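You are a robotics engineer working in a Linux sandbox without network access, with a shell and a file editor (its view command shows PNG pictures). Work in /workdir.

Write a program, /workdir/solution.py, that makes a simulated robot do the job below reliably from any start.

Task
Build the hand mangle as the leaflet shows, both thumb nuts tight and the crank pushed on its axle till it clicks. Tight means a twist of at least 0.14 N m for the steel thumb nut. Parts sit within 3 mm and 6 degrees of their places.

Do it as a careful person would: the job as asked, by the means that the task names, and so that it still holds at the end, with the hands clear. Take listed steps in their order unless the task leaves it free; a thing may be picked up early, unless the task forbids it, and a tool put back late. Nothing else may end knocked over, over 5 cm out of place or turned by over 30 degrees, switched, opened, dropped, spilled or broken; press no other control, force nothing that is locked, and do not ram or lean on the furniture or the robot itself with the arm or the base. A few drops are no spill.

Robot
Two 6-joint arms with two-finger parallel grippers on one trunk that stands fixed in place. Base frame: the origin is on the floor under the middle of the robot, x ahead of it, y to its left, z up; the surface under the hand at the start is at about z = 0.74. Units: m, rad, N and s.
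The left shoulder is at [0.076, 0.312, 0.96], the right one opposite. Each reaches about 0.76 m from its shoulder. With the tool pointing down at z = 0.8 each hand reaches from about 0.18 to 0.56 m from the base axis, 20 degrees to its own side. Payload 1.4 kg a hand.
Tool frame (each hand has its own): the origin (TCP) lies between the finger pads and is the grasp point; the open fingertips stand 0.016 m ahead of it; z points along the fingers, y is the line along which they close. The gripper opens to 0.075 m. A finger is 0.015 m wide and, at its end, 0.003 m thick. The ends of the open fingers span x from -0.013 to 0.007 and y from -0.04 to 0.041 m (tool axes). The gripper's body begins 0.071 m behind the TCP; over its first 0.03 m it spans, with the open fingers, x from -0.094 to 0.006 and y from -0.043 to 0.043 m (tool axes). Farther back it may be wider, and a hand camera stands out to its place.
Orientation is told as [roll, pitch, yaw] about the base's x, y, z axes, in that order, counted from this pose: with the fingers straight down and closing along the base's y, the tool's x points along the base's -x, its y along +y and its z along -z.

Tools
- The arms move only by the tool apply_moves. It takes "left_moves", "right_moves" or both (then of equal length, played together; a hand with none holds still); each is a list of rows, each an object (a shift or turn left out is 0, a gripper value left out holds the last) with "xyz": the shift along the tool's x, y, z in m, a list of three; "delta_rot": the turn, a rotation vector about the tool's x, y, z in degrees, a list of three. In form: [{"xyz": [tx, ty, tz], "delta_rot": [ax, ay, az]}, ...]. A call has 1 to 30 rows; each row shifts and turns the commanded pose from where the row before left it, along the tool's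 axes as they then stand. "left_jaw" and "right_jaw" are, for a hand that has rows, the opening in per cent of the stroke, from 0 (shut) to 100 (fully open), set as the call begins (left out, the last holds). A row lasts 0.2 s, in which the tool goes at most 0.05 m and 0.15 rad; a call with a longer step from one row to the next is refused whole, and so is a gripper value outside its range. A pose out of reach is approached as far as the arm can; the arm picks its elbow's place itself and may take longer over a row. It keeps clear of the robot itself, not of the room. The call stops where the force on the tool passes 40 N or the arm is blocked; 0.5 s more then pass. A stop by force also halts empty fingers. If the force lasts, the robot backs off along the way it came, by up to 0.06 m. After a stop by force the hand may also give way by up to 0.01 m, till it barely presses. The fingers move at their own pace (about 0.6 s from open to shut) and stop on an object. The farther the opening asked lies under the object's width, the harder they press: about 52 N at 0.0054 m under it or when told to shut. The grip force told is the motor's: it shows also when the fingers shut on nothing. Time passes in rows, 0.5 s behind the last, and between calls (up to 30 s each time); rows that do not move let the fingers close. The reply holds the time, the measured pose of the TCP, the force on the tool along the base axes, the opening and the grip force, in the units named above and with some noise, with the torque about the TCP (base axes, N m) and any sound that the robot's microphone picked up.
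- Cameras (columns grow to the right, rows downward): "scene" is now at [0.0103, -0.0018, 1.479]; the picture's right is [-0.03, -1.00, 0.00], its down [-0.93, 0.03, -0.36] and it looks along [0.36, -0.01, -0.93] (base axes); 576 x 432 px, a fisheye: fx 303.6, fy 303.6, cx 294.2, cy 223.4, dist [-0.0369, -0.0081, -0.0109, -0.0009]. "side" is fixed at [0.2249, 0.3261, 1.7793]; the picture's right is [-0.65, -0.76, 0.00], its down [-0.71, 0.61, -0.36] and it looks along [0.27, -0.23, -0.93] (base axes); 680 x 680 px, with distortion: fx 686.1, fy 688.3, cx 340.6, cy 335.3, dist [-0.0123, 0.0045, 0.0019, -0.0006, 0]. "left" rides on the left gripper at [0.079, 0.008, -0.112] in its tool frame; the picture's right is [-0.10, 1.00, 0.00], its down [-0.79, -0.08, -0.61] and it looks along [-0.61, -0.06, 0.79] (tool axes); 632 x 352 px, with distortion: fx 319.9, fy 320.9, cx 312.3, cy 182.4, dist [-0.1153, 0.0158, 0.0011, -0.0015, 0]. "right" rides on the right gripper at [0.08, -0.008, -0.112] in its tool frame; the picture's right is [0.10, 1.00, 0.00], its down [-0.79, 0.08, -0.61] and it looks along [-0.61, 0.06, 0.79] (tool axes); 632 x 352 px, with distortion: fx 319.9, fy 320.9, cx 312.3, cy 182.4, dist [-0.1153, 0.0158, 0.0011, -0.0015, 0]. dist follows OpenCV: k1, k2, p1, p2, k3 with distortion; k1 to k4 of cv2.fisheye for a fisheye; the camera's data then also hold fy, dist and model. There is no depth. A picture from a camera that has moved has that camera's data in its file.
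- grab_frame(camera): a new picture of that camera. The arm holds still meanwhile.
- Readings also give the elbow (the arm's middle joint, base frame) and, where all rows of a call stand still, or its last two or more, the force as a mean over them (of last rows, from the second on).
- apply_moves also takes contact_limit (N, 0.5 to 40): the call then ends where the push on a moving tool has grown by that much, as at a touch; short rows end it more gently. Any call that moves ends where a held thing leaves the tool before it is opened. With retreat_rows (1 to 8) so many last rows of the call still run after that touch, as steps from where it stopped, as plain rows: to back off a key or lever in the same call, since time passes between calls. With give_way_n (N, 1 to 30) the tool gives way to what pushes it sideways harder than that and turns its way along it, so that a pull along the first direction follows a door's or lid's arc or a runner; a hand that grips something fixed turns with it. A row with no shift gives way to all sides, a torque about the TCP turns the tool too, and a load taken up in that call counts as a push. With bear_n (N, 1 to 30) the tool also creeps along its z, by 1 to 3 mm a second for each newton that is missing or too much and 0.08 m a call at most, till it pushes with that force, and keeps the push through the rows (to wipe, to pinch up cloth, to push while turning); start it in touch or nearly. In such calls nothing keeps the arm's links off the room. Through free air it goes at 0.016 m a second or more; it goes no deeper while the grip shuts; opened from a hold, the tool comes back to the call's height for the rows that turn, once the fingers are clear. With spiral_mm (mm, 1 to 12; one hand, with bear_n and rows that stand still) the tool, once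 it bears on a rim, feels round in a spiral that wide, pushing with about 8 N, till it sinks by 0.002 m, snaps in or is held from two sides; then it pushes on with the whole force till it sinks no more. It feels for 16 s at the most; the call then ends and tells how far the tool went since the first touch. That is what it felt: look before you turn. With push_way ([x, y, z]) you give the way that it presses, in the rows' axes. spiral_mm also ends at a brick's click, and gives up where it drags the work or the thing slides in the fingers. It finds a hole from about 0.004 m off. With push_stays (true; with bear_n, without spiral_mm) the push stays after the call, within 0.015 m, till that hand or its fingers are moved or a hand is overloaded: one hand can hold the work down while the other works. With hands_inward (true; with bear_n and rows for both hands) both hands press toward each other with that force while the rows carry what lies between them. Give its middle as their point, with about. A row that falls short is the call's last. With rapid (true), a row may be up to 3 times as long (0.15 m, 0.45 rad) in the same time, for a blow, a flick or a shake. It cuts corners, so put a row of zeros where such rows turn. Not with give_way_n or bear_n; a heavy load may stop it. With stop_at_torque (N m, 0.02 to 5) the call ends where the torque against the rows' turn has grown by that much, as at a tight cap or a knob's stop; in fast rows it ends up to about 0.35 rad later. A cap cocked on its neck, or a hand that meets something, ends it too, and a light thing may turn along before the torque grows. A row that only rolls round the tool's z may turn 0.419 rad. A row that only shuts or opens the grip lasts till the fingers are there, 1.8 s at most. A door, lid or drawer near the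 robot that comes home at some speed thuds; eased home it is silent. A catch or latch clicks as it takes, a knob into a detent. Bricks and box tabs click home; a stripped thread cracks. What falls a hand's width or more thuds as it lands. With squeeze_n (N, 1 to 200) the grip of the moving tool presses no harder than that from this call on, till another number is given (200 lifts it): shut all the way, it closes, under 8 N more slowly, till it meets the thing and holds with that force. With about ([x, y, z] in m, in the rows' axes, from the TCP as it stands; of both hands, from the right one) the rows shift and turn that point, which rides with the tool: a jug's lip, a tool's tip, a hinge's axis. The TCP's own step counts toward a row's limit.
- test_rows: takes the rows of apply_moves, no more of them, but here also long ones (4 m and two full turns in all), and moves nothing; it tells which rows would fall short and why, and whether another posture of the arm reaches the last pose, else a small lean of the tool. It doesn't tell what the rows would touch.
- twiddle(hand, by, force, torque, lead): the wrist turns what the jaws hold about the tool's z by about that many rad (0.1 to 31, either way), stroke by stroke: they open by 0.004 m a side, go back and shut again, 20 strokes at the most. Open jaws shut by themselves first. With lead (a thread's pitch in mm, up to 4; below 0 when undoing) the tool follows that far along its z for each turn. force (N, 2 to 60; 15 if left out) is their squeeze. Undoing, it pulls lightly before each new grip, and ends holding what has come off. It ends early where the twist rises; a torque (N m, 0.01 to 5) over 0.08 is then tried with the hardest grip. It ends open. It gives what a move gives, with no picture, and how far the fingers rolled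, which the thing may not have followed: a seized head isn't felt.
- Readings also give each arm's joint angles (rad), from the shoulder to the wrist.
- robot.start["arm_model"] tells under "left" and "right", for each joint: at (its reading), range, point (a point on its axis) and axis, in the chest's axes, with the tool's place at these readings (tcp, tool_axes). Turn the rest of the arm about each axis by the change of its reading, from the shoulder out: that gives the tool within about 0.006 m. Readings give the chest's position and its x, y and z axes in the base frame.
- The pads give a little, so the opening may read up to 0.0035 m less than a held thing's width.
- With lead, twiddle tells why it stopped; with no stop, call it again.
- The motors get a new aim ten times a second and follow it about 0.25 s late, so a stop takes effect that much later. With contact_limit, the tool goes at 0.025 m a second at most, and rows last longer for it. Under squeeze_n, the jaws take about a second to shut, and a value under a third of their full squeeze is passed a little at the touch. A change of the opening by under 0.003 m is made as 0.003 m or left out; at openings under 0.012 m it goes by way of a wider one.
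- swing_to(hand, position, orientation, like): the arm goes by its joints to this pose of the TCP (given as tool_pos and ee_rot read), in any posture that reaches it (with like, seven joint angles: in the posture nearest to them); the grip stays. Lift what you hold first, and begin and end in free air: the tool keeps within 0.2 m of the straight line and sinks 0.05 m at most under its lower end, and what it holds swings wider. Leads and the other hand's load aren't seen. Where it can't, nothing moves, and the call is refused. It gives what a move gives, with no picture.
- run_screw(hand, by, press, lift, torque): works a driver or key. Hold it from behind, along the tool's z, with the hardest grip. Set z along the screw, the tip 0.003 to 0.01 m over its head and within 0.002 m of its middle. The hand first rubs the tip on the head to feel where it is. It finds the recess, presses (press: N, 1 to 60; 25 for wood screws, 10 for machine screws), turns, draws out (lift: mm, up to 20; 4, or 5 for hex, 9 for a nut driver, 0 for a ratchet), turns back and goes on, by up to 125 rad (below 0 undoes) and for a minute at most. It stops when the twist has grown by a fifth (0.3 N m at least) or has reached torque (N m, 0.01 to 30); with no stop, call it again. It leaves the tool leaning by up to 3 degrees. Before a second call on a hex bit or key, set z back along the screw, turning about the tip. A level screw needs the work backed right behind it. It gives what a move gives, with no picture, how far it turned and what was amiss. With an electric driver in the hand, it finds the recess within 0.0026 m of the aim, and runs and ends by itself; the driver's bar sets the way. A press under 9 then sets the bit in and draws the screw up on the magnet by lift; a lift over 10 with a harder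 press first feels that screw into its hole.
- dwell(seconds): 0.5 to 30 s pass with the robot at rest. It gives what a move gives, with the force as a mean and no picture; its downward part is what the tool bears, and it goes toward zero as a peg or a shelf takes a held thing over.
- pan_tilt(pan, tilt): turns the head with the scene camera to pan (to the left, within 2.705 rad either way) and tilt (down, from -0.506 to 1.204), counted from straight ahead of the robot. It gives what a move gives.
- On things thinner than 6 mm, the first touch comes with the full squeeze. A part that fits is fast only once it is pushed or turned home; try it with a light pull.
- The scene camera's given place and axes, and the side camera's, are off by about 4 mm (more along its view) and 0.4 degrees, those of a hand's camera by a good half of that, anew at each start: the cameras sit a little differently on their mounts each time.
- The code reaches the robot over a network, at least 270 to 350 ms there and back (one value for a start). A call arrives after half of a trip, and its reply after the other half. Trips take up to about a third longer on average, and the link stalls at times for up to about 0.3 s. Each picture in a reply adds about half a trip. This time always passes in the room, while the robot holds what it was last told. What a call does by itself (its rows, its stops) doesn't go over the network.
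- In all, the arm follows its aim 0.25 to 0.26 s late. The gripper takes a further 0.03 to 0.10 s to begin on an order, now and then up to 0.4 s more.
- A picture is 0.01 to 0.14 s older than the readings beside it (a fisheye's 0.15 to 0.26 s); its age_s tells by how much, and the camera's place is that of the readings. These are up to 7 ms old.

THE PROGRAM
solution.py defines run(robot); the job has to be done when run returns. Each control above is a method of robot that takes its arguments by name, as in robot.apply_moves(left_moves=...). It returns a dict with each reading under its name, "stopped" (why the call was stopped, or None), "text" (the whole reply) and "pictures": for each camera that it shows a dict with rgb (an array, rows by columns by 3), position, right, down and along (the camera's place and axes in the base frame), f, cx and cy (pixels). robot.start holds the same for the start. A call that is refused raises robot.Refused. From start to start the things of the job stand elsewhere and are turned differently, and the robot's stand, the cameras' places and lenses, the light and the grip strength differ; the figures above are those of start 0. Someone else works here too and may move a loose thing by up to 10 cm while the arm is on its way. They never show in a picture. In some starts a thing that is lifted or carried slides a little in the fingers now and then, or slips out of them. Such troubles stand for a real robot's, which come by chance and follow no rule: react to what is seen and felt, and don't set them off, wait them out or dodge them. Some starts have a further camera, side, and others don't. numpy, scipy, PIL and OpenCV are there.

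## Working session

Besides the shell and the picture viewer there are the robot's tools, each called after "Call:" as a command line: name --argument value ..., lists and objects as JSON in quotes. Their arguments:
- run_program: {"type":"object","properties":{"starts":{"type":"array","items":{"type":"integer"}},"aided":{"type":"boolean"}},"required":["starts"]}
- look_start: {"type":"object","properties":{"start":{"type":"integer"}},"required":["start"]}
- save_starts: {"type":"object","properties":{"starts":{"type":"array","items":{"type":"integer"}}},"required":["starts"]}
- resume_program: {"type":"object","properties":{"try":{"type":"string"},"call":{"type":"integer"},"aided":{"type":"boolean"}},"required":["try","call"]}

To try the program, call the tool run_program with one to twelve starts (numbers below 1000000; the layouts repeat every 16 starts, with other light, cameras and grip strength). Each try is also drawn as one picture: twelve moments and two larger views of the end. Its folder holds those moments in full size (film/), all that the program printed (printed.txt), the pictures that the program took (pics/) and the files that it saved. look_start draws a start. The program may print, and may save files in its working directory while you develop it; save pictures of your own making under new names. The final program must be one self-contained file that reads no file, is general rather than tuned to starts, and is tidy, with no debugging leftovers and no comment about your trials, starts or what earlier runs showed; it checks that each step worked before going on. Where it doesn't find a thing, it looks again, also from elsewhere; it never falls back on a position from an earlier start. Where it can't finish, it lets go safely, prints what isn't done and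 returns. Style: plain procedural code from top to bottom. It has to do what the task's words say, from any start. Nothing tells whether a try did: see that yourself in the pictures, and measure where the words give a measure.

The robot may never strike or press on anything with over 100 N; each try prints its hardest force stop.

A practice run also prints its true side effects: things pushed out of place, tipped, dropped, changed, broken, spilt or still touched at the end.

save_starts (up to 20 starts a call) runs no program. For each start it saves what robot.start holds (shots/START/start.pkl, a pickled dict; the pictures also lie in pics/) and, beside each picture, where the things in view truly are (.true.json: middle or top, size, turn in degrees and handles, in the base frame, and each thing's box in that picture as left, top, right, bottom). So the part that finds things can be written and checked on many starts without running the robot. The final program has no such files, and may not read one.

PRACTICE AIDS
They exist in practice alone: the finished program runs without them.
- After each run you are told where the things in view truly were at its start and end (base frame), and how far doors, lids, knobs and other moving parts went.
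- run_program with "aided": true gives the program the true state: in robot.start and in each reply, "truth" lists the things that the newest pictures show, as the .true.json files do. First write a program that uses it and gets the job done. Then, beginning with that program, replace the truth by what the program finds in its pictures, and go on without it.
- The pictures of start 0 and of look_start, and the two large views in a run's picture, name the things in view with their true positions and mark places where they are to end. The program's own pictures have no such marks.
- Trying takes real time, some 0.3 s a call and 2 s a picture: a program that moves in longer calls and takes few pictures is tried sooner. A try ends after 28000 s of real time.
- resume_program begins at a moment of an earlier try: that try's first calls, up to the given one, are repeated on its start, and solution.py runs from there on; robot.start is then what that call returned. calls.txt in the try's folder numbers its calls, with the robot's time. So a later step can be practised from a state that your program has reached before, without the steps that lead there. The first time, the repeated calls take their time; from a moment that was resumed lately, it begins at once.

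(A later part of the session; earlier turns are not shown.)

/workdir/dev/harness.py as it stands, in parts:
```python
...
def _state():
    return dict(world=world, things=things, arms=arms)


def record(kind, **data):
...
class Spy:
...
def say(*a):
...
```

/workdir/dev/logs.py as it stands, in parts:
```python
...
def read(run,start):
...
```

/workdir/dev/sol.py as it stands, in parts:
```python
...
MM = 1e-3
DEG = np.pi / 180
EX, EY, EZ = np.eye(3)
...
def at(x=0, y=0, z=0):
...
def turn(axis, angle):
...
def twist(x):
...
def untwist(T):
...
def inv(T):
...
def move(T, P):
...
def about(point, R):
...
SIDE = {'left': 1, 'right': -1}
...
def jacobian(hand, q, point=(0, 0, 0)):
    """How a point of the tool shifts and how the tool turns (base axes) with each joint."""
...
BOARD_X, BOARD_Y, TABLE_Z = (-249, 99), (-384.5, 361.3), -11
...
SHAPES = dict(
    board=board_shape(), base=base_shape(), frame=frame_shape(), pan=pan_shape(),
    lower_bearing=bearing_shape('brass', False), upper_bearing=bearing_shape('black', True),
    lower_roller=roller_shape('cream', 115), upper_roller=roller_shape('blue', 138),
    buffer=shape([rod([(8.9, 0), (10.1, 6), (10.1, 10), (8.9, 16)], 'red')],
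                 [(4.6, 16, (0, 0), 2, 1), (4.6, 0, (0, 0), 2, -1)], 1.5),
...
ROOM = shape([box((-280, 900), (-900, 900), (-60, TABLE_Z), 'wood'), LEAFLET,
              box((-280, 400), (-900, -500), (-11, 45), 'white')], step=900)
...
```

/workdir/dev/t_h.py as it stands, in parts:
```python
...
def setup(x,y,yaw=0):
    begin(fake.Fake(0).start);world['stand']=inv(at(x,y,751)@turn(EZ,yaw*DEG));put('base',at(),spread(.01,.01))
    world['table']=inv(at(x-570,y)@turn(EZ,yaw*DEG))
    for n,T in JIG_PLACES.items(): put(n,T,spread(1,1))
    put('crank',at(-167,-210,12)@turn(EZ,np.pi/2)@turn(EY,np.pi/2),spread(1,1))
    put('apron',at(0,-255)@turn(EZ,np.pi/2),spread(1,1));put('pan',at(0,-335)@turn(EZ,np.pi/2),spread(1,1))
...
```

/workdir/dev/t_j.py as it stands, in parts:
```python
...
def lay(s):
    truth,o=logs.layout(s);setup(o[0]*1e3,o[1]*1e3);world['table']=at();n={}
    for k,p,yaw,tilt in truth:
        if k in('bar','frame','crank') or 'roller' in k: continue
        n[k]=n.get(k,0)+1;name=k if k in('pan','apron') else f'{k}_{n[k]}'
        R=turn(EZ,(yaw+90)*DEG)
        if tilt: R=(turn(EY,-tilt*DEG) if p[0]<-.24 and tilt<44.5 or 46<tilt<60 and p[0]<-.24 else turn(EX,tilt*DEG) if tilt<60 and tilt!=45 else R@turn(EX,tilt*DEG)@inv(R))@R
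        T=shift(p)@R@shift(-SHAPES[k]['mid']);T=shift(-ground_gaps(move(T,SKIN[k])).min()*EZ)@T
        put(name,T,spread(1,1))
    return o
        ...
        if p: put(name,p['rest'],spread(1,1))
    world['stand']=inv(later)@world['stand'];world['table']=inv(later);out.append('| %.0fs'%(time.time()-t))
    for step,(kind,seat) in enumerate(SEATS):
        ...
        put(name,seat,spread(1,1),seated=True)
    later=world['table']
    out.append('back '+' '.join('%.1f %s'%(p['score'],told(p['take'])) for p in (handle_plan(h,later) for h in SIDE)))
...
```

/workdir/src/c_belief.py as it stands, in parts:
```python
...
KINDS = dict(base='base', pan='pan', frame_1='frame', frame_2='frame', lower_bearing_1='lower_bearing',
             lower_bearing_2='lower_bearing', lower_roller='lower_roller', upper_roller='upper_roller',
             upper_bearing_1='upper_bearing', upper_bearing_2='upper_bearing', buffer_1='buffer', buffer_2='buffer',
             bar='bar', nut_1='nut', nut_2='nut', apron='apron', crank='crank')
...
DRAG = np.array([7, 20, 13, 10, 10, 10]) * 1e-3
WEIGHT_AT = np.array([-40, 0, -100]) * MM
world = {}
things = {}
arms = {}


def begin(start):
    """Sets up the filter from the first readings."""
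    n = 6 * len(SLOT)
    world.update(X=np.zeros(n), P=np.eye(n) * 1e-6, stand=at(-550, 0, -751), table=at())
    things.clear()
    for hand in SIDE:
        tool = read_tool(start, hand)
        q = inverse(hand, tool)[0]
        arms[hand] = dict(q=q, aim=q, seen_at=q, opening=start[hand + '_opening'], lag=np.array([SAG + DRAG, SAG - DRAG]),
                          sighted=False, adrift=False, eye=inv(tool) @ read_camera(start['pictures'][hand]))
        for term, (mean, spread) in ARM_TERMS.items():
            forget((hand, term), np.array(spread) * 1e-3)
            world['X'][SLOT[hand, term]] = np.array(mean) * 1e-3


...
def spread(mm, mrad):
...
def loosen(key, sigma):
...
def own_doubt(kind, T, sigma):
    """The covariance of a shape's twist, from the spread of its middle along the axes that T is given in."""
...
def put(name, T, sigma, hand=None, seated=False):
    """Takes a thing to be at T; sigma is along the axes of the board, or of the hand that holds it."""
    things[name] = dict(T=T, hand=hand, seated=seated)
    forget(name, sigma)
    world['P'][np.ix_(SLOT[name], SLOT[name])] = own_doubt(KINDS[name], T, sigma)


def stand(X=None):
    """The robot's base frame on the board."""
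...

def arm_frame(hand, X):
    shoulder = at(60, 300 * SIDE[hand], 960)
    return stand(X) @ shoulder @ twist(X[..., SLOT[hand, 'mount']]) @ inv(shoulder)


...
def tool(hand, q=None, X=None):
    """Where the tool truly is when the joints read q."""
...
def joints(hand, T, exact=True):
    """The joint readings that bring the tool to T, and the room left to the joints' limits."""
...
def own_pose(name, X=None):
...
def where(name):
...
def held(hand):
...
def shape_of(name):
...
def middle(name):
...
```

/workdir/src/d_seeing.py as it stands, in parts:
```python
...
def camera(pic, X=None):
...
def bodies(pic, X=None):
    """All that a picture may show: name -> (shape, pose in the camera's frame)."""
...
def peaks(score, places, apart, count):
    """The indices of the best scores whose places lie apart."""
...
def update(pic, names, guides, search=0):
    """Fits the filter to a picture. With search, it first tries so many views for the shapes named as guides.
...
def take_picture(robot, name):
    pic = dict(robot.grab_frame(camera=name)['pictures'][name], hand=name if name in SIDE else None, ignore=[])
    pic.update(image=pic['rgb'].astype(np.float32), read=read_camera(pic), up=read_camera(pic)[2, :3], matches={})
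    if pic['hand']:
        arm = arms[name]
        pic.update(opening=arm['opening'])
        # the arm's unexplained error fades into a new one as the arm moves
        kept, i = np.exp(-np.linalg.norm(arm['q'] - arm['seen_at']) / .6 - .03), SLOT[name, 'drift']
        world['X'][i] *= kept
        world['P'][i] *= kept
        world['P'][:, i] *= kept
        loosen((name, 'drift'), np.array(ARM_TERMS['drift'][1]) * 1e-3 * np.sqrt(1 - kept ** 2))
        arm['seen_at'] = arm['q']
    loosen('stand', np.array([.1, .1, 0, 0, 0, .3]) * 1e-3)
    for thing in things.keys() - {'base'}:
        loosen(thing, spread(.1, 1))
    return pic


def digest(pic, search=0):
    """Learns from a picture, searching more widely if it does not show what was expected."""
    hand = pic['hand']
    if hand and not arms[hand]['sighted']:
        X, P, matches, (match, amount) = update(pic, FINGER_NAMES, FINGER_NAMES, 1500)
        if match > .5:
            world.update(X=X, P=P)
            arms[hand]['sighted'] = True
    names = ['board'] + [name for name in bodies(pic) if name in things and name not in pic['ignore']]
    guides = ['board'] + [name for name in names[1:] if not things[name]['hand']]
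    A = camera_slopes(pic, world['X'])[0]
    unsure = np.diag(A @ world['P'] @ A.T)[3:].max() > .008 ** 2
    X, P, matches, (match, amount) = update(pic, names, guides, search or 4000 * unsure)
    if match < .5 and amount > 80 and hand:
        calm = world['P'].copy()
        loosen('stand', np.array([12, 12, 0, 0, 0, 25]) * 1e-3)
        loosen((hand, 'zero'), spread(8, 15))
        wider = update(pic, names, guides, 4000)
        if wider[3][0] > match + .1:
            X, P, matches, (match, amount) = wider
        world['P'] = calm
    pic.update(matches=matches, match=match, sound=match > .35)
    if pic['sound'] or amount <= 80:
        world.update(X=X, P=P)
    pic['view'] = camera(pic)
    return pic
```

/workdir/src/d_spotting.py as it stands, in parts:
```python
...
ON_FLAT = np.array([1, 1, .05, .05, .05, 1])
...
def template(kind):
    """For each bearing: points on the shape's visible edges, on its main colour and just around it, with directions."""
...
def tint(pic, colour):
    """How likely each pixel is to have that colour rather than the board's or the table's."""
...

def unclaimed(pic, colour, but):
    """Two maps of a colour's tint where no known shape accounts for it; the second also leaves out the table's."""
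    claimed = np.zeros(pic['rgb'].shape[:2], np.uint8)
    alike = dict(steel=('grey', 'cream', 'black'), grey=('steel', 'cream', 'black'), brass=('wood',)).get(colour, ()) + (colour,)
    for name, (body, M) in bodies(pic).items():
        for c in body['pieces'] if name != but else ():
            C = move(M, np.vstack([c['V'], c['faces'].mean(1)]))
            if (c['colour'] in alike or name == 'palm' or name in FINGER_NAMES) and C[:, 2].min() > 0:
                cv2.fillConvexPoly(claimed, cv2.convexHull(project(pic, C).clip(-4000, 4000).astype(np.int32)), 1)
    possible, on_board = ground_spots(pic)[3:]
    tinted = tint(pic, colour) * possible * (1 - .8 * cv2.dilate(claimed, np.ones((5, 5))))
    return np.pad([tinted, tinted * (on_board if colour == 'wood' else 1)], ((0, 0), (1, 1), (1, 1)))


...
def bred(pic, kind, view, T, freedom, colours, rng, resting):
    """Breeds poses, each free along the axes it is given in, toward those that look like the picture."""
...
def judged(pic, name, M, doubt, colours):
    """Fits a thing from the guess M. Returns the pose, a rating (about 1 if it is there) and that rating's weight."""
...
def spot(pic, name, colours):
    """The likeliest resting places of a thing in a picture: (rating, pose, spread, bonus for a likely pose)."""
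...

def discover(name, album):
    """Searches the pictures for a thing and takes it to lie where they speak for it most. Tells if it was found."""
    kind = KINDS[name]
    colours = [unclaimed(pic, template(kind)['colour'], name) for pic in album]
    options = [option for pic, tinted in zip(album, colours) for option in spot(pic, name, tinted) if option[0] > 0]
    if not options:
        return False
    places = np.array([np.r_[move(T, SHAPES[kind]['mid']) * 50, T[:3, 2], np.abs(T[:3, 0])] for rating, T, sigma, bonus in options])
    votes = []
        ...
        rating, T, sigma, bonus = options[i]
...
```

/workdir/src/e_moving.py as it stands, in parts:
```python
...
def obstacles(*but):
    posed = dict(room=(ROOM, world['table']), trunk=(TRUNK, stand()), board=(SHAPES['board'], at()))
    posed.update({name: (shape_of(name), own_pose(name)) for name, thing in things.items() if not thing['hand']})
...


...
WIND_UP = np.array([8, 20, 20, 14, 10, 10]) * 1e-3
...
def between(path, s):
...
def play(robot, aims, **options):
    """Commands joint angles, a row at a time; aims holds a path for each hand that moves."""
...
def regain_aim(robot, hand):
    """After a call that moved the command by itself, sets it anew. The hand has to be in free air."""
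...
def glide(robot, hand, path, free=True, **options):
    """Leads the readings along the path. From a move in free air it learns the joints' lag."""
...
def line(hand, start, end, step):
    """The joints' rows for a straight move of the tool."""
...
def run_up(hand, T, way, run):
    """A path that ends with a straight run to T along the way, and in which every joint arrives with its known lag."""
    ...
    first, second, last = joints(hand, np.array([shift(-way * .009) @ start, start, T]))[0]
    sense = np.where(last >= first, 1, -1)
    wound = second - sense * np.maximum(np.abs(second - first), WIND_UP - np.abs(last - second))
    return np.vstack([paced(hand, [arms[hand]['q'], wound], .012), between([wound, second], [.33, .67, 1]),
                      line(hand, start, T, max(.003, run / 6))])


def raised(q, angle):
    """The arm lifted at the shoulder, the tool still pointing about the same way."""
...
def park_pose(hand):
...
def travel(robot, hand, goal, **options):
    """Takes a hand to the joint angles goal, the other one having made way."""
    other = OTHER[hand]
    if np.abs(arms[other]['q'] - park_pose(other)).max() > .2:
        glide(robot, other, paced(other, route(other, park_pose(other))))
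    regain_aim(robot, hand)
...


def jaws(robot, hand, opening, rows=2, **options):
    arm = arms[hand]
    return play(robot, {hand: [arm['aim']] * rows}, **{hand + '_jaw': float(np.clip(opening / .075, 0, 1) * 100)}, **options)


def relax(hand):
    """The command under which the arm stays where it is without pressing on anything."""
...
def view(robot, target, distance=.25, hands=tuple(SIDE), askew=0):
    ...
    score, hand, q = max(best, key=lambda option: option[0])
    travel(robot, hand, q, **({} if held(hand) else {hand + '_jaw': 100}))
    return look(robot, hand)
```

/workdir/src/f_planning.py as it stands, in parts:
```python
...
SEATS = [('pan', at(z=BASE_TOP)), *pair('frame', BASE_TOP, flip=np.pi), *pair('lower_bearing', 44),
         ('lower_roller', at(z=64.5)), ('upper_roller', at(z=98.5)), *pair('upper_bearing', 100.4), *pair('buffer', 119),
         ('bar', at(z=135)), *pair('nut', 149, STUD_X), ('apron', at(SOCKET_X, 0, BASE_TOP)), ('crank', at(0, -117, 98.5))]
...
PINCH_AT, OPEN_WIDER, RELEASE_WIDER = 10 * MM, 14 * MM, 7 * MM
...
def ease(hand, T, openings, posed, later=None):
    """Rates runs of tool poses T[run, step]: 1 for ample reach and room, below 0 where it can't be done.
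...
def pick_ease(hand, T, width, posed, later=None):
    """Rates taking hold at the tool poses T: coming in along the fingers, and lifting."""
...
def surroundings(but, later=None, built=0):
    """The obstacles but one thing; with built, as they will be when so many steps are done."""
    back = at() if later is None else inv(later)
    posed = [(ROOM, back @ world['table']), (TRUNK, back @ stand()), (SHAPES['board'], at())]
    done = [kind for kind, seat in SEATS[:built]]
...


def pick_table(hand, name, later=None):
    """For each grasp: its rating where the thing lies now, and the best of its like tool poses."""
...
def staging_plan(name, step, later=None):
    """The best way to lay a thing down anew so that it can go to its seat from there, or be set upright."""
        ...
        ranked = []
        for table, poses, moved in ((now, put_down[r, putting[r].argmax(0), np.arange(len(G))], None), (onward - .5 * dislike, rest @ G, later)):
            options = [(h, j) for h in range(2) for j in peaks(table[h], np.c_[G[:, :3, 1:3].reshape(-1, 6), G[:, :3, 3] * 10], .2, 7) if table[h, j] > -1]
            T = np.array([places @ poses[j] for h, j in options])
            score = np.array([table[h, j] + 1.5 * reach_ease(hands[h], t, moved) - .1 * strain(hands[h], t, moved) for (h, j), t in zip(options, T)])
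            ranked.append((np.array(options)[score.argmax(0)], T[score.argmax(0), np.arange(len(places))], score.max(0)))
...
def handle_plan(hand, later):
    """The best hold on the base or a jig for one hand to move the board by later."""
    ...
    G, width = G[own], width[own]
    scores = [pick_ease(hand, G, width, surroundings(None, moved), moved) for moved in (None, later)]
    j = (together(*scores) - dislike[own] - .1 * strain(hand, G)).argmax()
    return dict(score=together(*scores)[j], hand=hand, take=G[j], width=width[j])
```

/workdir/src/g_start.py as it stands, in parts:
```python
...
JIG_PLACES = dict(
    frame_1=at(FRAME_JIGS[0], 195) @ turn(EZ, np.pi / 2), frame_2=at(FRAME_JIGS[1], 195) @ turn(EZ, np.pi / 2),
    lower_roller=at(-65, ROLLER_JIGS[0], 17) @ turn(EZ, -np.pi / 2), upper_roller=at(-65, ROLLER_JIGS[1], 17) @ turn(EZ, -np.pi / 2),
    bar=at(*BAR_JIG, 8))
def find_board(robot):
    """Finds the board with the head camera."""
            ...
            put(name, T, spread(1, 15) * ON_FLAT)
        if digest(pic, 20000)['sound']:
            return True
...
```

```bash
cd /workdir && python3 - <<'E'
p='/workdir/src/f_planning.py';s=open(p).read()
s=s.replace("""    scores = [pick_ease(hand, G, width, surroundings(None, moved), moved) for moved in (None, later)]
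""","""    runs, openings = np.stack([G, G @ at(z=-25)], 1), np.tile(width[:, None] + OPEN_WIDER, 2)
    scores = [ease(hand, runs, openings, surroundings(None, moved), moved) for moved in (None, later)]
""")
s=s.replace("posed = [(ROOM, back @ world['table']),","posed = [(ROOM, back @ table()),")
s=s.replace("for table, poses, moved in","for liking, poses, moved in").replace("peaks(table[h],","peaks(liking[h],").replace("if table[h, j] > -1]","if liking[h, j] > -1]").replace("[table[h, j] + 1.5","[liking[h, j] + 1.5")
open(p,'w').write(s)

p='/workdir/src/c_belief.py';s=open(p).read()
s=s.replace("stand=at(-550, 0, -751), table=at())\n    things.clear()","stand=at(-550, 0, -751), home=None)\n    things.clear()\n    album.clear()")
s=s.replace("arms = {}\n","arms = {}\nalbum = []\n")
s=s.replace('''def arm_frame(''','''def table():
    """The place where the board was found, seen from where it is now."""
    return at() if world['home'] is None else stand() @ inv(world['home'])


def arm_frame(''')
s=s.replace("sighted=False, adrift=False,","sighted=False, adrift=False, busy=False,")
s=s.replace("WEIGHT_AT =","STIFFNESS = np.array([80, 80, 80, 40, 10, 10])\nWEIGHT_AT =")
s=s.replace("""    things[name] = dict(T=T, hand=hand, seated=seated)
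""","""    things[name] = dict(T=T, hand=hand, seated=seated)
    if not hand:
        world[name, 'last'] = move(T, shape_of(name)['mid'])
""")
open(p,'w').write(s)

p='/workdir/src/d_seeing.py';s=open(p).read()
s=s.replace("""    pic.update(matches=matches, match=match, sound=match > .35)
    if pic['sound'] or amount <= 80:""","""    pic.update(matches=matches, match=match, sound=match > .35 or amount <= 80)
    if pic['sound']:""")
s=s.replace(", hand=name if name in SIDE else None, ignore=[])",", hand=name if name in SIDE else None)")
s=s.replace("if name in things and name not in pic['ignore']]","if name in things]")
open(p,'w').write(s)

p='/workdir/src/d_spotting.py';s=open(p).read()
s=s.replace("world['table']","table()")
a=s.index("def discover(")
s=s[:a]+'''def discover(name, pictures):
    """Takes a thing to lie where the pictures speak for it most, if anywhere. Returns the weight of their word."""
    kind, options = KINDS[name], []
    things.pop(name, None)
    colours = [unclaimed(pic, template(kind)['colour'], name) for pic in pictures]
    for pic, tinted in zip(pictures, colours):
        if name not in pic:
            pic[name] = spot(pic, name, tinted)
        options += [option for option in pic[name] if option[0] > -.05]
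    if not options:
        return 0
    places = np.array([np.r_[move(T, SHAPES[kind]['mid']) * 50, T[:3, 2], np.abs(T[:3, 0])] for rating, T, sigma, bonus in options])
    votes = []
    for i in peaks(np.array([option[0] for option in options]), places, .12, 10):
        rating, T, sigma, bonus = options[i]
        fits = [judged(pic, name, inv(camera(pic)) @ T, own_doubt(kind, T, sigma / 2), tinted) for pic, tinted in zip(pictures, colours)]
        votes.append((sum((rating + bonus - .7) * weight for M, rating, weight in fits), T, sigma))
    vote, T, sigma = max(votes, key=lambda option: option[0])
    if vote > .05:
        put(name, T, sigma)
    return vote


def retrace(pic, name, sigma):
    """Searches round a thing's believed pose for a better one. Returns its rating and that rating's weight."""
    kind, thing, rng = KINDS[name], things[name], np.random.default_rng(0)
    colours, T = unclaimed(pic, template(kind)['colour'], name, False), own_pose(name)
    view = T @ inv(bodies(pic)[name][1])
    M, rating, weight = judged(pic, name, inv(view) @ T, own_doubt(kind, T, spread(.3, 3)), colours)
    mid = move(T, SHAPES[kind]['mid'])
    trials = about(mid, twist(rng.normal(size=(5000, 6)) * sigma)) @ T
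    freedom = np.tile(sigma / np.repeat([sigma[:3].max(), sigma[3:].max()], 3), (len(trials), 1))
    for guess in bred(pic, kind, view, trials, freedom, colours, rng, False)[0][:4]:
        fit = judged(pic, name, inv(view) @ guess, own_doubt(kind, guess, sigma / 4), colours)
        if fit[1] > rating + .08 and fit[2] > .6 * weight:
            M, rating, weight = fit
            put(name, view @ M, sigma / 5, thing['hand'], thing['seated'])
    return rating, weight


def loose():
    return [name for name, thing in things.items() if not thing['hand'] and not thing['seated'] and name != 'base']


def rating_of(pic, name):
    T, kind = own_pose(name), KINDS[name]
    return judged(pic, name, bodies(pic)[name][1], own_doubt(kind, T, spread(.5, 10)),
                  unclaimed(pic, template(kind)['colour'], name, False))[1:]


def look(robot, hand):
    """Takes a picture with a hand and learns from it. A loose thing that is not where it was is sought, or forgotten."""
    pic = digest(take_picture(robot, hand))
    if pic['sound']:
        album[:] = album[-11:] + [pic]
        for name in loose():
            match, amount = pic['matches'].get(name, (1, 0))
            if match < .45 and amount > 12:
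                rating, weight = rating_of(pic, name)
                if rating < .65 and weight > .5:
                    album[:] = [pic]
                    if discover(name, album) < .2:
                        things.pop(name, None)
    return pic


'''
s=s.replace("def unclaimed(pic, colour, but):","def unclaimed(pic, colour, but, grounded=True):")
s=s.replace("""    tinted = tint(pic, colour) * possible * (1""","""    tinted = tint(pic, colour) * (possible if grounded else 1) * (1""")
s=s.replace("grounded=True","lying=True").replace("possible if grounded else","possible if lying else")
open(p,'w').write(s)

p='/workdir/src/e_moving.py';s=open(p).read()
s=s.replace("room=(ROOM, world['table'])","room=(ROOM, table())")
s=s.replace("    sense = np.where(last >= first, 1, -1)\n","    sense = np.where(last - second > -1e-3, 1, -1)\n")
s=s.replace("    wound = second - sense * np.maximum(np.abs(second - first), WIND_UP - np.abs(last - second))\n",
"    wound = second - sense * np.maximum(sense * (second - first), WIND_UP - np.abs(last - second))\n")
s=s.replace("""    if np.abs(arms[other]['q'] - park_pose(other)).max() > .2:
        glide(""","""    if np.abs(arms[other]['q'] - park_pose(other)).max() > .2 and not arms[other]['busy']:
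        regain_aim(robot, other)
        glide(""")
s=s.replace("""def jaws(robot, hand, opening, rows=2, **options):
    arm = arms[hand]
    return play(robot, {hand: [arm['aim']] * rows}, **{hand + '_jaw': float(np.clip(opening / .075, 0, 1) * 100)}, **options)
""","""def jaw(hand, opening):
    return {hand + '_jaw': float(np.clip(opening / .075, 0, 1) * 100)}


def set_jaws(robot, hand, opening, rows=2, **options):
    return play(robot, {hand: [arms[hand]['aim']] * rows}, **jaw(hand, opening), **options)


def straight(robot, hand, T, step=.012, **options):
    glide(robot, hand, line(hand, tool(hand), T, step), False, **options)


def miss(hand, T, point=(0, 0, 0)):
    \"\"\"How far a point of the tool is from where it would be at the tool pose T.\"\"\"
    return move(tool(hand), point) - move(T, point)


def arrive(robot, hand, T, way, run, tolerance, point=(0, 0, 0)):
    \"\"\"Comes to T along the way, and does so again while the readings show the tool beside it.\"\"\"
    for _ in range(3):
        glide(robot, hand, run_up(hand, T, way, run))
        if np.linalg.norm(np.cross(miss(hand, T, point), way)) < tolerance:
            break


def pressing(hand, force, point=(0, 0, 0)):
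    \"\"\"What to add to the command for a point of the tool to press with a force (board's axes) where it is.\"\"\"
    return jacobian(hand, arms[hand]['q'], point)[:3].T @ (force @ stand()[:3, :3]) / STIFFNESS
""")
s=s.replace("""    travel(robot, hand, q, **({} if held(hand) else {hand + '_jaw': 100}))
""","""    travel(robot, hand, q, **({} if held(hand) else jaw(hand, 0 if arms[hand]['sighted'] else .075)))
""")
open(p,'w').write(s)

p='/workdir/src/g_start.py';s=open(p).read()
s=s.replace("        if digest(pic, 20000)['sound']:","        if digest(pic, 20000)['match'] > .35:")
s+='''
SURVEY = np.array([(-60, 140, 0), (-90, 280, 0), (-215, 280, 0), (-215, 130, 0), (-215, -10, 0), (-70, -130, 0),
                   (-215, -160, 0), (-215, -330, 0), (-80, -370, 0), (30, -290, 0)]) * MM


def survey(robot):
    """Looks over the whole board, left hand first."""
    for target in SURVEY:
        view(robot, target, .22 if target[0] < -.1 else .26, ['left' if target[1] > -.05 else 'right'])


def find(robot, name):
    """Looks round until a thing is found, beginning where it was last."""
    last = world.get((name, 'last'))
    targets = np.vstack([SURVEY, move(table(), SURVEY[2:] - [.04, 0, 0]), move(table(), [[-.1, .43, 0], [-.1, -.47, 0], [.15, -.4, 0]])])
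    if last is not None:
        targets = np.vstack([[last] * 2, targets[np.argsort(np.linalg.norm(targets - last, axis=1))]])
    for count, target in enumerate([*targets, *targets]):
        askew = .6 * (-1) ** (count + count // len(targets))
        vote = discover(name, album)
        if .05 < vote < .7:
            place = middle(name)
            del things[name]
            view(robot, place, .19 + SHAPES[KINDS[name]]['radius'] / 2, askew=askew)
            vote = discover(name, album)
        if vote > (.35 if count < len(targets) else .2):
            return True
        things.pop(name, None)
        view(robot, target, .24, askew=askew)
    return False


def find_missing(robot):
    """Finds all things whose place is not known, the large ones first. Returns those that it could not find."""
    return [name for name in sorted(KINDS, key=lambda name: -shape_of(name)['radius']) if name not in things and not find(robot, name)]


'''
open(p,'w').write(s)
E
cat > src/h_handling.py <<'E'
# ---------------------------------------------------------------- taking hold and letting go

SQUEEZE = dict(buffer=15)


def come_to(robot, hand, name, plan):
    """Brings the open fingers round a thing. Tells whether the thing was there as planned."""
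    planned, opening = own_pose(name), min(plan['width'] + OPEN_WIDER, .075)
    travel(robot, hand, joints(hand, planned @ plan['take'] @ at(z=-50))[0], **jaw(hand, opening))
    T = planned @ plan['take'] @ at(z=-28)
    glide(robot, hand, run_up(hand, T, T[:3, 2], .012))
    pic = look(robot, hand)
    if name not in things:
        return False
    change = np.linalg.norm(move(own_pose(name), shape_of(name)['V']) - move(planned, shape_of(name)['V']), axis=1).max()
    if change > .006:
        return False
    T = own_pose(name) @ plan['take']
    arrive(robot, hand, T, T[:3, 2], .02, .0015, PINCH_AT * EZ)
    return True


def pick(robot, name, plan):
    """Grips a thing and lifts it. Tells whether it is held."""
    hand = plan['hand']
    if not come_to(robot, hand, name, plan):
        return False
    lying = own_pose(name)
    set_jaws(robot, hand, 0, 6, squeeze_n=SQUEEZE.get(KINDS[name], 200))
    album.clear()
    if not -.005 < arms[hand]['opening'] - plan['width'] < .002:
        let_go(robot, hand, plan['width'] + OPEN_WIDER)
        del things[name]
        return False
    # the pads centre the thing and square it up; along them it stays where it was
    off = untwist(inv(tool(hand)) @ lying @ plan['take']) * [1, 0, 1, 0, 1, 0]
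    put(name, twist(off) @ inv(plan['take']), np.array([1, .6, 1, 15, 30, 15]) * 1e-3, hand)
    straight(robot, hand, at(z=35) @ tool(hand), .008)
    return True


def let_go(robot, hand, opening):
    """Opens the fingers without a jerk and draws back along them."""
    play(robot, {hand: between([arms[hand]['aim'], relax(hand)], [.5, 1])})
    set_jaws(robot, hand, opening)
    straight(robot, hand, tool(hand) @ at(z=-35), .007)


def check_grip(robot, hand, name):
    """Looks at a held thing, which may have slid in the fingers."""
    loosen(name, spread(.3, 5))
    pic = look(robot, hand)
    if pic['matches'].get(name, (0, 0))[0] < .5:
        retrace(pic, name, np.array([4, .7, 4, 30, 150, 30]) * 1e-3)
        pic = look(robot, hand)
    return pic


def lay_down(robot, name, plan):
    """Sets a held thing down at its planned place on the board."""
    hand, kind = plan['hand'], KINDS[name]
    lying = plan['goal'] @ inv(plan['grasp'])
    travel(robot, hand, joints(hand, at(z=35) @ lying @ inv(own_pose(name)))[0])
    check_grip(robot, hand, name)
    glide(robot, hand, run_up(hand, at(z=-1) @ lying @ inv(own_pose(name)), -EZ, .02), False)
    let_go(robot, hand, plan['width'] + OPEN_WIDER)
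    album.clear()
    put(name, plan['rest'], spread(2, 60) * ON_FLAT)
    pic = look(robot, hand)


# ---------------------------------------------------------------- moving the board

def drag_board(robot, goal):
    """Moves the board with both hands until the robot stands at goal on it. Tells whether it got there."""
    later = stand() @ inv(goal)
    plans = {hand: handle_plan(hand, later) for hand in SIDE}
    for hand, plan in plans.items():
        come_to(robot, hand, 'base', plan)
        set_jaws(robot, hand, 0, 3, squeeze_n=200)
        arms[hand]['busy'] = True
    return plans


E
cat > dev/x_first.py <<'E'


def rescue(robot, later):
    kinds = [k for k, x in SEATS]
    for name in sorted(loose(), key=lambda n: -shape_of(n)['radius']):
        for attempt in range(4):
            find_missing(robot)
            T, m = own_pose(name), middle(name)
            safe = move(T, shape_of(name)['V'])[:, 2].min() > -.002 and T[2, 2] ** 2 > .98 or name in JIG_PLACES or name == 'crank'
            safe &= BOARD_X[0] + 8 < m[0] * 1e3 < BOARD_X[1] - 12 and BOARD_Y[0] + 8 < m[1] * 1e3
            if safe and max(pick_table(h, name, later)[0].max() for h in SIDE) > .4:
                break
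            plan = staging_plan(name, kinds.index(KINDS[name]) + (kinds.count(KINDS[name]) > 1 and m[1] < 0), later)
            say('stage', name, m * 1e3, T[2, 2], plan and (plan['hand'], round(plan['score'], 1), plan['rest'][:3, 3] * 1e3))
            if plan is None:
                break
            ok = pick(robot, name, plan)
            say('picked', ok, arms[plan['hand']]['opening'], plan['width'])
            if ok:
                lay_down(robot, name, plan)
                say('laid', name in things and middle(name) * 1e3)


def run(robot):
    robot = Spy(robot)
    begin(robot.start)
    play(robot, {h: between([arms[h]['q'], raised(arms[h]['q'], .1), park_pose(h)], np.r_[.5, np.linspace(1, 2, 14), 2, 2]) for h in SIDE})
    say(find_board(robot), untwist(inv(stand())) * 1e3)
    survey(robot)
    say('missing', find_missing(robot))
    say({n: (middle(n) * 1e3).round().tolist() for n in loose()})
    work = inv(at(440, 28, 751) @ turn(EZ, -6 * DEG))
    rescue(robot, stand() @ inv(work))
    record('mark', state=_state())
    plans = drag_board(robot, work)
    say('gripped', [(a['opening'], plans[h]['width']) for h, a in arms.items()])
    rest = {h: arms[h]['aim'].copy() for h in SIDE}
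    for f in ([0, 0, -8], [0, 0, 4], [0, 6, 0], [0, -6, 0], [-4, 0, 0], [4, 0, 0]):
        play(robot, {h: between([arms[h]['aim'], rest[h] + pressing(h, np.array(f) * [1, SIDE[h], 1])], [.3, .6, 1, 1, 1, 1]) for h in SIDE})
    for f in (4, 7, 10, 13):
        play(robot, {h: between([arms[h]['aim'], rest[h] + pressing(h, -f * EX)], [.3, .6, 1, 1, 1, 1]) for h in SIDE})
        say('pull', f, [(tool(h)[:3, 3] * 1e3) for h in SIDE])
    record('end', state=_state())
E
sed -i "s/return dict(world=world, things=things, arms=arms)/return dict(world=world, things=things, arms=arms)/" dev/harness.py
sed -i "s/world\['table'\]=inv(at(x-570,y)@turn(EZ,yaw\*DEG))/world['home']=inv(at(570,20,751))/" dev/t_h.py
sed -i "s/;world\['table'\]=at();/;world['home']=stand();/; s/;world\['table'\]=inv(later);/;/; s/later=world\['table'\]/later=table()/" dev/t_j.py
./mk dev/harness.py dev/x_first.py; python3 dev/t_j.py 6 2>&1 | cut -c1-400
```

```text
1819 solution.py
6 16s handles 1.3 p[ 11 101  66] z[ 0.7 -0.4 -0.6] 1.3 p[-25 -99  66] z[ 0.7  0.2 -0.6]; lower_bearing_2[-248.   47.    9.] t0 a0.4:r 7.9 up1; nut_1[-188. -400.    1.] t90 a1.0:r 6.1 up0; buffer_1[-262. -236.   -3.] t0 a-0.8:r 6.4 up1; | 8s; nut_1(-6.0)->7.6; back 0.6 p[-11 195  18] z[ 0.3  0.  -0.9] 0.8 p[ -27 -255   19] z[ 0.2  0.  -1. ]
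```

Call:
run_program --starts '[0,7,12,15]' --aided true

```text
start 0: the program ran to its end; ended at 751 s after 231 calls; force stops 0; side effects: mangle base is still touched; picture: runs/008_start0/film.png
truly, at the start (base frame, m): drip pan middle [0.595, -0.265, 0.76], turned 0.0 degrees; side frame middle [0.65, 0.265, 0.798], turned 0.0 degrees; lower bearing middle [0.524, 0.233, 0.76], turned 48.0 degrees; upper bearing middle [0.369, 0.231, 0.765], turned -175.0 degrees; rubber buffer middle [0.493, 0.109, 0.759], turned -171.0 degrees; side frame middle [0.575, 0.265, 0.798], turned 0.0 degrees; lower bearing middle [0.348, 0.11, 0.76], turned -114.0 degrees; upper bearing middle [0.441, 0.283, 0.765], turned 85.0 degrees; rubber buffer middle [0.464, -0.029, 0.759], turned 147.0 degrees; lower roller middle [0.53, 0.411, 0.768], turned -90.0 degrees; upper roller middle [0.519, 0.347, 0.768], turned -90.0 degrees; pressure bar middle [0.405, 0.06, 0.766], turned -90.0 degrees; feed apron middle [0.595, -0.185, 0.779], turned 0.0 degrees; steel thumb nut middle [0.384, -0.148, 0.759], turned 179.0 degrees; steel thumb nut middle [0.464, -0.326, 0.751], turned -114.0 degrees; mangle crank middle [0.458, -0.17, 0.763], turned -90.0 degrees
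truly, at the end (base frame, m): drip pan middle [0.595, -0.265, 0.76], turned 0.0 degrees; side frame middle [0.65, 0.265, 0.798], turned 0.0 degrees; lower bearing middle [0.528, 0.292, 0.76], turned 52.0 degrees; upper bearing middle [0.369, 0.231, 0.765], turned -175.0 degrees; rubber buffer middle [0.493, 0.109, 0.759], turned -171.0 degrees; side frame middle [0.575, 0.265, 0.798], turned 0.0 degrees; lower bearing middle [0.495, 0.219, 0.76], turned -120.0 degrees; upper bearing middle [0.441, 0.283, 0.765], turned 85.0 degrees; rubber buffer middle [0.464, -0.029, 0.759], turned 147.0 degrees; lower roller middle [0.53, 0.411, 0.768], turned -90.0 degrees; upper roller middle [0.519, 0.347, 0.768], turned -90.0 degrees; pressure bar middle [0.405, 0.06, 0.766], turned -90.0 degrees; feed apron middle [0.595, -0.185, 0.779], turned 0.0 degrees; steel thumb nut middle [0.384, -0.148, 0.759], turned 179.0 degrees; steel thumb nut middle [0.464, -0.326, 0.751], turned -114.0 degrees; mangle crank middle [0.458, -0.17, 0.763], turned -90.0 degrees

start 7: the program ran to its end; ended at 201 s after 69 calls; force stops 0; side effects: mangle base is still touched; picture: runs/008_start7/film.png
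truly, at the start (base frame, m): drip pan middle [0.545, -0.315, 0.76], turned 0.0 degrees; side frame middle [0.6, 0.215, 0.798], turned 0.0 degrees; lower bearing middle [0.415, 0.108, 0.76], turned -150.0 degrees; upper bearing middle [0.413, 0.063, 0.765], turned 91.0 degrees; rubber buffer middle [0.395, -0.128, 0.759], turned -1.0 degrees; side frame middle [0.525, 0.215, 0.798], turned 0.0 degrees; lower bearing middle [0.348, 0.195, 0.76], turned 12.0 degrees; upper bearing middle [0.298, -0.038, 0.765], turned -26.0 degrees; rubber buffer middle [0.341, -0.251, 0.759], turned 14.0 degrees; lower roller middle [0.48, 0.361, 0.768], turned -90.0 degrees; upper roller middle [0.469, 0.297, 0.768], turned -90.0 degrees; pressure bar middle [0.355, 0.01, 0.766], turned -90.0 degrees; feed apron middle [0.545, -0.235, 0.779], turned 0.0 degrees; steel thumb nut middle [0.381, -0.358, 0.759], turned 159.0 degrees; steel thumb nut middle [0.48, -0.183, 0.759], turned -69.0 degrees; mangle crank middle [0.408, -0.22, 0.763], turned -90.0 degrees
truly, at the end (base frame, m): drip pan middle [0.545, -0.315, 0.76], turned 0.0 degrees; side frame middle [0.6, 0.215, 0.798], turned 0.0 degrees; lower bearing middle [0.415, 0.108, 0.76], turned -150.0 degrees; upper bearing middle [0.413, 0.063, 0.765], turned 91.0 degrees; rubber buffer middle [0.395, -0.128, 0.759], turned -1.0 degrees; side frame middle [0.525, 0.215, 0.798], turned 0.0 degrees; lower bearing middle [0.348, 0.195, 0.76], turned 12.0 degrees; upper bearing middle [0.424, 0.164, 0.765], turned 59.0 degrees; rubber buffer middle [0.341, -0.251, 0.759], turned 14.0 degrees; lower roller middle [0.48, 0.361, 0.768], turned -90.0 degrees; upper roller middle [0.469, 0.297, 0.768], turned -90.0 degrees;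 pressure bar middle [0.355, 0.01, 0.766], turned -90.0 degrees; feed apron middle [0.545, -0.235, 0.779], turned 0.0 degrees; steel thumb nut middle [0.406, -0.312, 0.759], turned 161.0 degrees; steel thumb nut middle [0.48, -0.183, 0.759], turned -69.0 degrees; mangle crank middle [0.408, -0.22, 0.763], turned -90.0 degrees

start 12: the program ran to its end; ended at 489 s after 165 calls; force stops 0; side effects: mangle base is still touched; picture: runs/008_start12/film.png
truly, at the start (base frame, m): drip pan middle [0.637, -0.307, 0.76], turned -125.0 degrees; side frame middle [0.65, 0.265, 0.798], turned 0.0 degrees; lower bearing middle [0.349, 0.26, 0.76], turned -99.0 degrees; upper bearing middle [0.331, 0.126, 0.759], turned -142.0 degrees; rubber buffer middle [0.462, 0.166, 0.759], turned -99.0 degrees; side frame middle [0.575, 0.265, 0.798], turned 0.0 degrees; lower bearing middle [0.397, 0.249, 0.76], turned -58.0 degrees; upper bearing middle [0.346, 0.011, 0.765], turned 174.0 degrees; rubber buffer middle [0.423, -0.33, 0.749], turned -162.0 degrees; lower roller middle [0.53, 0.411, 0.768], turned -90.0 degrees; upper roller middle [0.519, 0.347, 0.768], turned -90.0 degrees; pressure bar middle [0.405, 0.06, 0.766], turned -90.0 degrees; feed apron middle [0.595, -0.185, 0.779], turned 0.0 degrees; steel thumb nut middle [0.382, -0.275, 0.759], turned 170.0 degrees; steel thumb nut middle [0.452, -0.278, 0.759], turned 120.0 degrees; mangle crank middle [0.458, -0.17, 0.763], turned -90.0 degrees
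truly, at the end (base frame, m): drip pan middle [0.587, -0.26, 0.76], turned -180.0 degrees; side frame middle [0.65, 0.265, 0.798], turned 0.0 degrees; lower bearing middle [0.491, 0.283, 0.76], turned -180.0 degrees; upper bearing middle [0.46, 0.223, 0.765], turned -120.0 degrees; rubber buffer middle [0.462, 0.166, 0.759], turned -99.0 degrees; side frame middle [0.575, 0.265, 0.798], turned 0.0 degrees; lower bearing middle [0.397, 0.249, 0.76], turned -58.0 degrees; upper bearing middle [0.488, -0.123, 0.765], turned -125.0 degrees; rubber buffer middle [0.387, -0.184, 0.76], turned -9.0 degrees; lower roller middle [0.53, 0.411, 0.768], turned -90.0 degrees; upper roller middle [0.519, 0.347, 0.768], turned -90.0 degrees; pressure bar middle [0.405, 0.06, 0.766], turned -90.0 degrees; feed apron middle [0.595, -0.185, 0.779], turned 0.0 degrees; steel thumb nut middle [0.382, -0.275, 0.759], turned 170.0 degrees; steel thumb nut middle [0.452, -0.278, 0.759], turned 120.0 degrees; mangle crank middle [0.458, -0.17, 0.763], turned -90.0 degrees

start 15: the program ran to its end; ended at 473 s after 156 calls; force stops 0; side effects: mangle base is still touched; picture: runs/008_start15/film.png
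truly, at the start (base frame, m): drip pan middle [0.545, -0.315, 0.76], turned 0.0 degrees; side frame middle [0.6, 0.215, 0.798], turned 0.0 degrees; lower bearing middle [0.285, 0.289, 0.756], turned -153.0 degrees; upper bearing middle [0.424, 0.068, 0.765], turned 173.0 degrees; rubber buffer middle [0.431, -0.314, 0.759], turned -56.0 degrees; side frame middle [0.525, 0.215, 0.798], turned 0.0 degrees; lower bearing middle [0.301, 0.245, 0.76], turned -38.0 degrees; upper bearing middle [0.276, -0.009, 0.754], turned -7.0 degrees; rubber buffer middle [0.274, -0.267, 0.749], turned 61.0 degrees; lower roller middle [0.48, 0.361, 0.768], turned -90.0 degrees; upper roller middle [0.469, 0.297, 0.768], turned -90.0 degrees; pressure bar middle [0.355, 0.01, 0.766], turned -90.0 degrees; feed apron middle [0.545, -0.235, 0.779], turned 0.0 degrees; steel thumb nut middle [0.332, -0.382, 0.748], turned 109.0 degrees; steel thumb nut middle [0.375, -0.319, 0.759], turned -94.0 degrees; mangle crank middle [0.408, -0.22, 0.763], turned -90.0 degrees
truly, at the end (base frame, m): drip pan middle [0.545, -0.315, 0.76], turned 0.0 degrees; side frame middle [0.6, 0.215, 0.798], turned 0.0 degrees; lower bearing middle [0.409, 0.235, 0.76], turned 90.0 degrees; upper bearing middle [0.424, 0.068, 0.765], turned 173.0 degrees; rubber buffer middle [0.431, -0.314, 0.759], turned -56.0 degrees; side frame middle [0.525, 0.215, 0.798], turned 0.0 degrees; lower bearing middle [0.342, 0.234, 0.76], turned -155.0 degrees; upper bearing middle [0.433, -0.173, 0.765], turned 139.0 degrees; rubber buffer middle [0.592, -0.12, 0.76], turned 37.0 degrees; lower roller middle [0.481, 0.361, 0.768], turned -90.0 degrees; upper roller middle [0.469, 0.297, 0.768], turned -90.0 degrees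; pressure bar middle [0.357, 0.01, 0.766], turned -87.0 degrees; feed apron middle [0.545, -0.235, 0.779], turned 0.0 degrees; steel thumb nut middle [0.331, -0.266, 0.759], turned -42.0 degrees; steel thumb nut middle [0.375, -0.319, 0.759], turned -94.0 degrees; mangle crank middle [0.408, -0.22, 0.763], turned -90.0 degrees
```

```bash
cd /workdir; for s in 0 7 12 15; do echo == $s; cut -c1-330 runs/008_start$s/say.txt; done
```

```text
== 0
[4 7s] True [596.2  65.6 749.9   0.   -0.   -6.1]
[194 645s] missing []
[194 645s] {'frame_1': [-20.0, 195.0, 47.0], 'frame_2': [55.0, 195.0, 47.0], 'bar': [-190.0, -10.0, 15.0], 'pan': [0.0, -335.0, 9.0], 'apron': [0.0, -255.0, 28.0], 'crank': [-137.0, -240.0, 12.0], 'upper_bearing_1': [-154.0, 213.0, 14.0], 'lower_bearing_2': [-67.0, 222.0, 9.0], 'lower_roller': [-65.0, 341.0, 17.0], 'upper_roller
[194 645s] stage lower_bearing_1 [-247.    40.3    9.5] 0.9999942970826337 ('left', np.float64(8.0), array([-104.,  150.,    0.]))
[202 682s] picked True 0.0256 0.026000000000000002
[209 694s] laid [-105.5  152.3    9.3]
[209 694s] stage nut_2 [124.7 114.8  -0.7] 0.894366305062895 None
[221 730s] gripped [(0.0055, np.float64(0.006)), (0.0055, np.float64(0.006))]
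[228 745s] pull 4 [array([ 9.6, 99.1, 67. ]), array([ -27.5, -101.6,   65.3])]
[229 747s] pull 7 [array([ 9.2, 98.8, 66.7]), array([ -28.2, -101.2,   64.7])]
[230 749s] pull 10 [array([ 8.5, 98.5, 66.4]), array([ -29. , -100.6,   64.2])]
[231 751s] pull 13 [array([ 8. , 98.3, 65.9]), array([-29.4, -99.6,  63.6])]
== 7
[4 7s] True [544.5  20.1 752.5   0.   -0.    2.2]
[27 59s] missing []
[27 59s] {'frame_1': [-20.0, 195.0, 47.0], 'frame_2': [55.0, 195.0, 47.0], 'lower_roller': [-65.0, 341.0, 17.0], 'upper_roller': [-77.0, 277.0, 17.0], 'bar': [-190.0, -10.0, 15.0], 'pan': [-1.0, -335.0, 9.0], 'apron': [0.0, -255.0, 28.0], 'crank': [-137.0, -240.0, 12.0], 'upper_bearing_1': [-132.0, 43.0, 14.0], 'upper_bearing_2'
[27 59s] stage upper_bearing_2 [-246.5  -58.6   13.9] 0.9999999036366791 ('left', np.float64(7.9), array([-136.,  150.,    0.]))
[34 111s] picked True 0.0248 0.026000000000000002
[41 124s] laid [-121.8  144.1   13.9]
[41 124s] stage nut_2 [-163.1 -378.4    8.5] 0.9999999644031422 ('right', np.float64(8.3), array([-136., -330.,    0.]))
[45 137s] picked False 0.0381 0.024
[59 181s] gripped [(0.0056, np.float64(0.006)), (0.0056, np.float64(0.006))]
[66 195s] pull 4 [array([10.5, 97.2, 67.3]), array([-23.8, -99.8,  66.4])]
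[67 197s] pull 7 [array([10.1, 96.9, 67. ]), array([-24.4, -99.6,  65.9])]
[68 199s] pull 10 [array([ 9.7, 96.5, 66.7]), array([-24.5, -99.1,  65.7])]
[69 201s] pull 13 [array([ 9.5, 96.3, 66.1]), array([-24.9, -98.6,  65.4])]
== 12
[4 7s] True [589.4  66.9 751.9  -0.   -0.   -9.3]
[29 90s] missing []
[29 90s] {'frame_1': [-20.0, 195.0, 47.0], 'frame_2': [55.0, 195.0, 47.0], 'lower_roller': [-65.0, 341.0, 17.0], 'upper_roller': [-77.0, 277.0, 17.0], 'bar': [-190.0, -10.0, 15.0], 'pan': [43.0, -377.0, 9.0], 'apron': [-0.0, -255.0, 28.0], 'crank': [-137.0, -241.0, 12.0], 'upper_bearing_1': [-249.0, -59.0, 14.0], 'upper_bearing_
[29 90s] stage pan [  43.1 -377.3    9. ] 0.9999999992997307 ('right', np.float64(7.7), array([  -8., -330.,    0.]))
[35 107s] picked True 0.0022 0.0016
[42 118s] laid [  -8.  -330.9    9. ]
[42 118s] stage upper_bearing_1 [-249.1  -59.1   13.9] 0.9999999373850691 ('right', np.float64(8.0), array([-104., -170.,    0.]))
[49 141s] picked True 0.0253 0.026000000000000002
[56 156s] laid [-107.1 -193.2   13.9]
[56 156s] stage upper_bearing_2 [-264.5   55.2    8. ] 0.8271546311501681 ('left', np.float64(7.9), array([-136.,  150.,    0.]))
[63 183s] picked True 0.0251 0.026000000000000002
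[70 195s] laid [-134.6  149.9   13.9]
[70 195s] stage lower_bearing_2 [-246.3  190.     9.3] 0.9999999567986522 ('left', np.float64(7.9), array([-104.,  214.,    0.]))
[76 212s] picked True 0.0256 0.026000000000000002
[83 225s] laid [-104.6  213.6    9.4]
[83 225s] stage buffer_2 [-171.3 -401.6   -0.8] 0.19510910281199847 ('right', np.float64(7.4), array([-200. , -306. ,   10.1]))
[90 249s] picked True 0.0154 0.0202
[98 266s] laid [-201.3 -304.3   10. ]
[98 266s] stage buffer_2 [-201.3 -304.3   10. ] 0.15558176785317113 ('right', np.float64(7.7), array([-200. , -306. ,   10.1]))
[104 289s] picked True 0.0154 0.0202
[112 307s] laid [-200.  -298.    10.1]
[112 307s] stage buffer_2 [-200.  -298.    10.1] 2.220446049250313e-16 ('right', np.float64(7.8), array([-200. , -306. ,   10.1]))
[122 348s] picked False 0.034 0.0202
[130 367s] stage buffer_2 [-209.  -254.3   10.2] -0.19476768070698722 ('right', np.float64(7.6), array([-200., -266.,    0.]))
[140 407s] picked False 0.034 0.0202
[155 468s] gripped [(0.0055, np.float64(0.006)), (0.0, np.float64(0.006))]
[162 482s] pull 4 [array([11.1, 98.3, 67. ]), array([-23.8, -78.6, 242.8])]
[163 484s] pull 7 [array([10.8, 97.9, 66.7]), array([-30.6, -70.3, 239.9])]
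[164 486s] pull 10 [array([10.5, 97.5, 66.2]), array([-39.5, -60.9, 236. ])]
[165 488s] pull 13 [array([10.1, 97.1, 65.8]), array([-50.1, -50.8, 231.2])]
== 15
[4 7s] True [543.1  22.5 753.5  -0.    0.   -3.2]
[33 103s] missing []
[33 103s] {'frame_1': [-20.0, 195.0, 47.0], 'frame_2': [55.0, 195.0, 47.0], 'lower_roller': [-65.0, 342.0, 17.0], 'upper_roller': [-77.0, 277.0, 17.0], 'bar': [-190.0, -10.0, 15.0], 'pan': [-1.0, -334.0, 9.0], 'apron': [0.0, -256.0, 28.0], 'crank': [-137.0, -240.0, 12.0], 'upper_bearing_1': [-121.0, 48.0, 14.0], 'upper_bearing_2
[33 103s] stage upper_bearing_2 [-269.7  -29.2    2.9] 0.9999999539623504 ('right', np.float64(7.8), array([-104., -170.,    0.]))
[40 132s] picked True 0.0251 0.026000000000000002
[47 151s] laid [-112.1 -193.    13.9]
[47 151s] stage lower_bearing_1 [-244.5  225.1    9.4] 0.9999997257270353 ('left', np.float64(6.8), array([-200.,  214.,    0.]))
[54 179s] picked True 0.0257 0.026000000000000002
[62 198s] laid [-204.   214.6    9.4]
[62 198s] stage lower_bearing_2 [-260.2  269.4    4.8] 0.7272024430754471 ('left', np.float64(6.6), array([-136.,  214.,    0.]))
[68 216s] picked True 0.0251 0.026000000000000002
[75 231s] laid [-136.7  214.9    9.3]
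[75 231s] stage nut_2 [-211.8 -402.8   -2.5] 0.9999999340668995 ('right', np.float64(8.2), array([-200., -266.,    0.]))
[83 256s] picked True 0.0236 0.024
[91 277s] laid [-214.5 -286.4    8.5]
[94 290s] stage buffer_2 [-270.4 -287.7   -1. ] 0.15209578265932636 ('right', np.float64(7.4), array([-200. , -242. ,   10.1]))
[101 318s] picked True 0.0159 0.016
[110 343s] laid [-200.  -234.    10.1]
[110 343s] stage buffer_2 [-200.  -234.    10.1] -2.220446049250313e-16 ('right', np.float64(7.8), array([-204. , -176.9,   10.1]))
[113 356s] picked False 0.0339 0.0202
[131 392s] stage buffer_2 [  45.7 -142.    10.2] -0.044288764216832144 None
[146 452s] gripped [(0.0055, np.float64(0.006)), (0.0027, np.float64(0.006))]
[153 466s] pull 4 [array([12.1, 96.6, 67.9]), array([  2.4, -90.2, 156.6])]
[154 469s] pull 7 [array([11.4, 95.9, 67.4]), array([  1.8, -89.6, 156.2])]
[155 471s] pull 10 [array([10.9, 95.5, 66.9]), array([  1. , -89.2, 156. ])]
[156 473s] pull 13 [array([10.4, 95.2, 66.4]), array([  0.2, -88.8, 155.6])]
```

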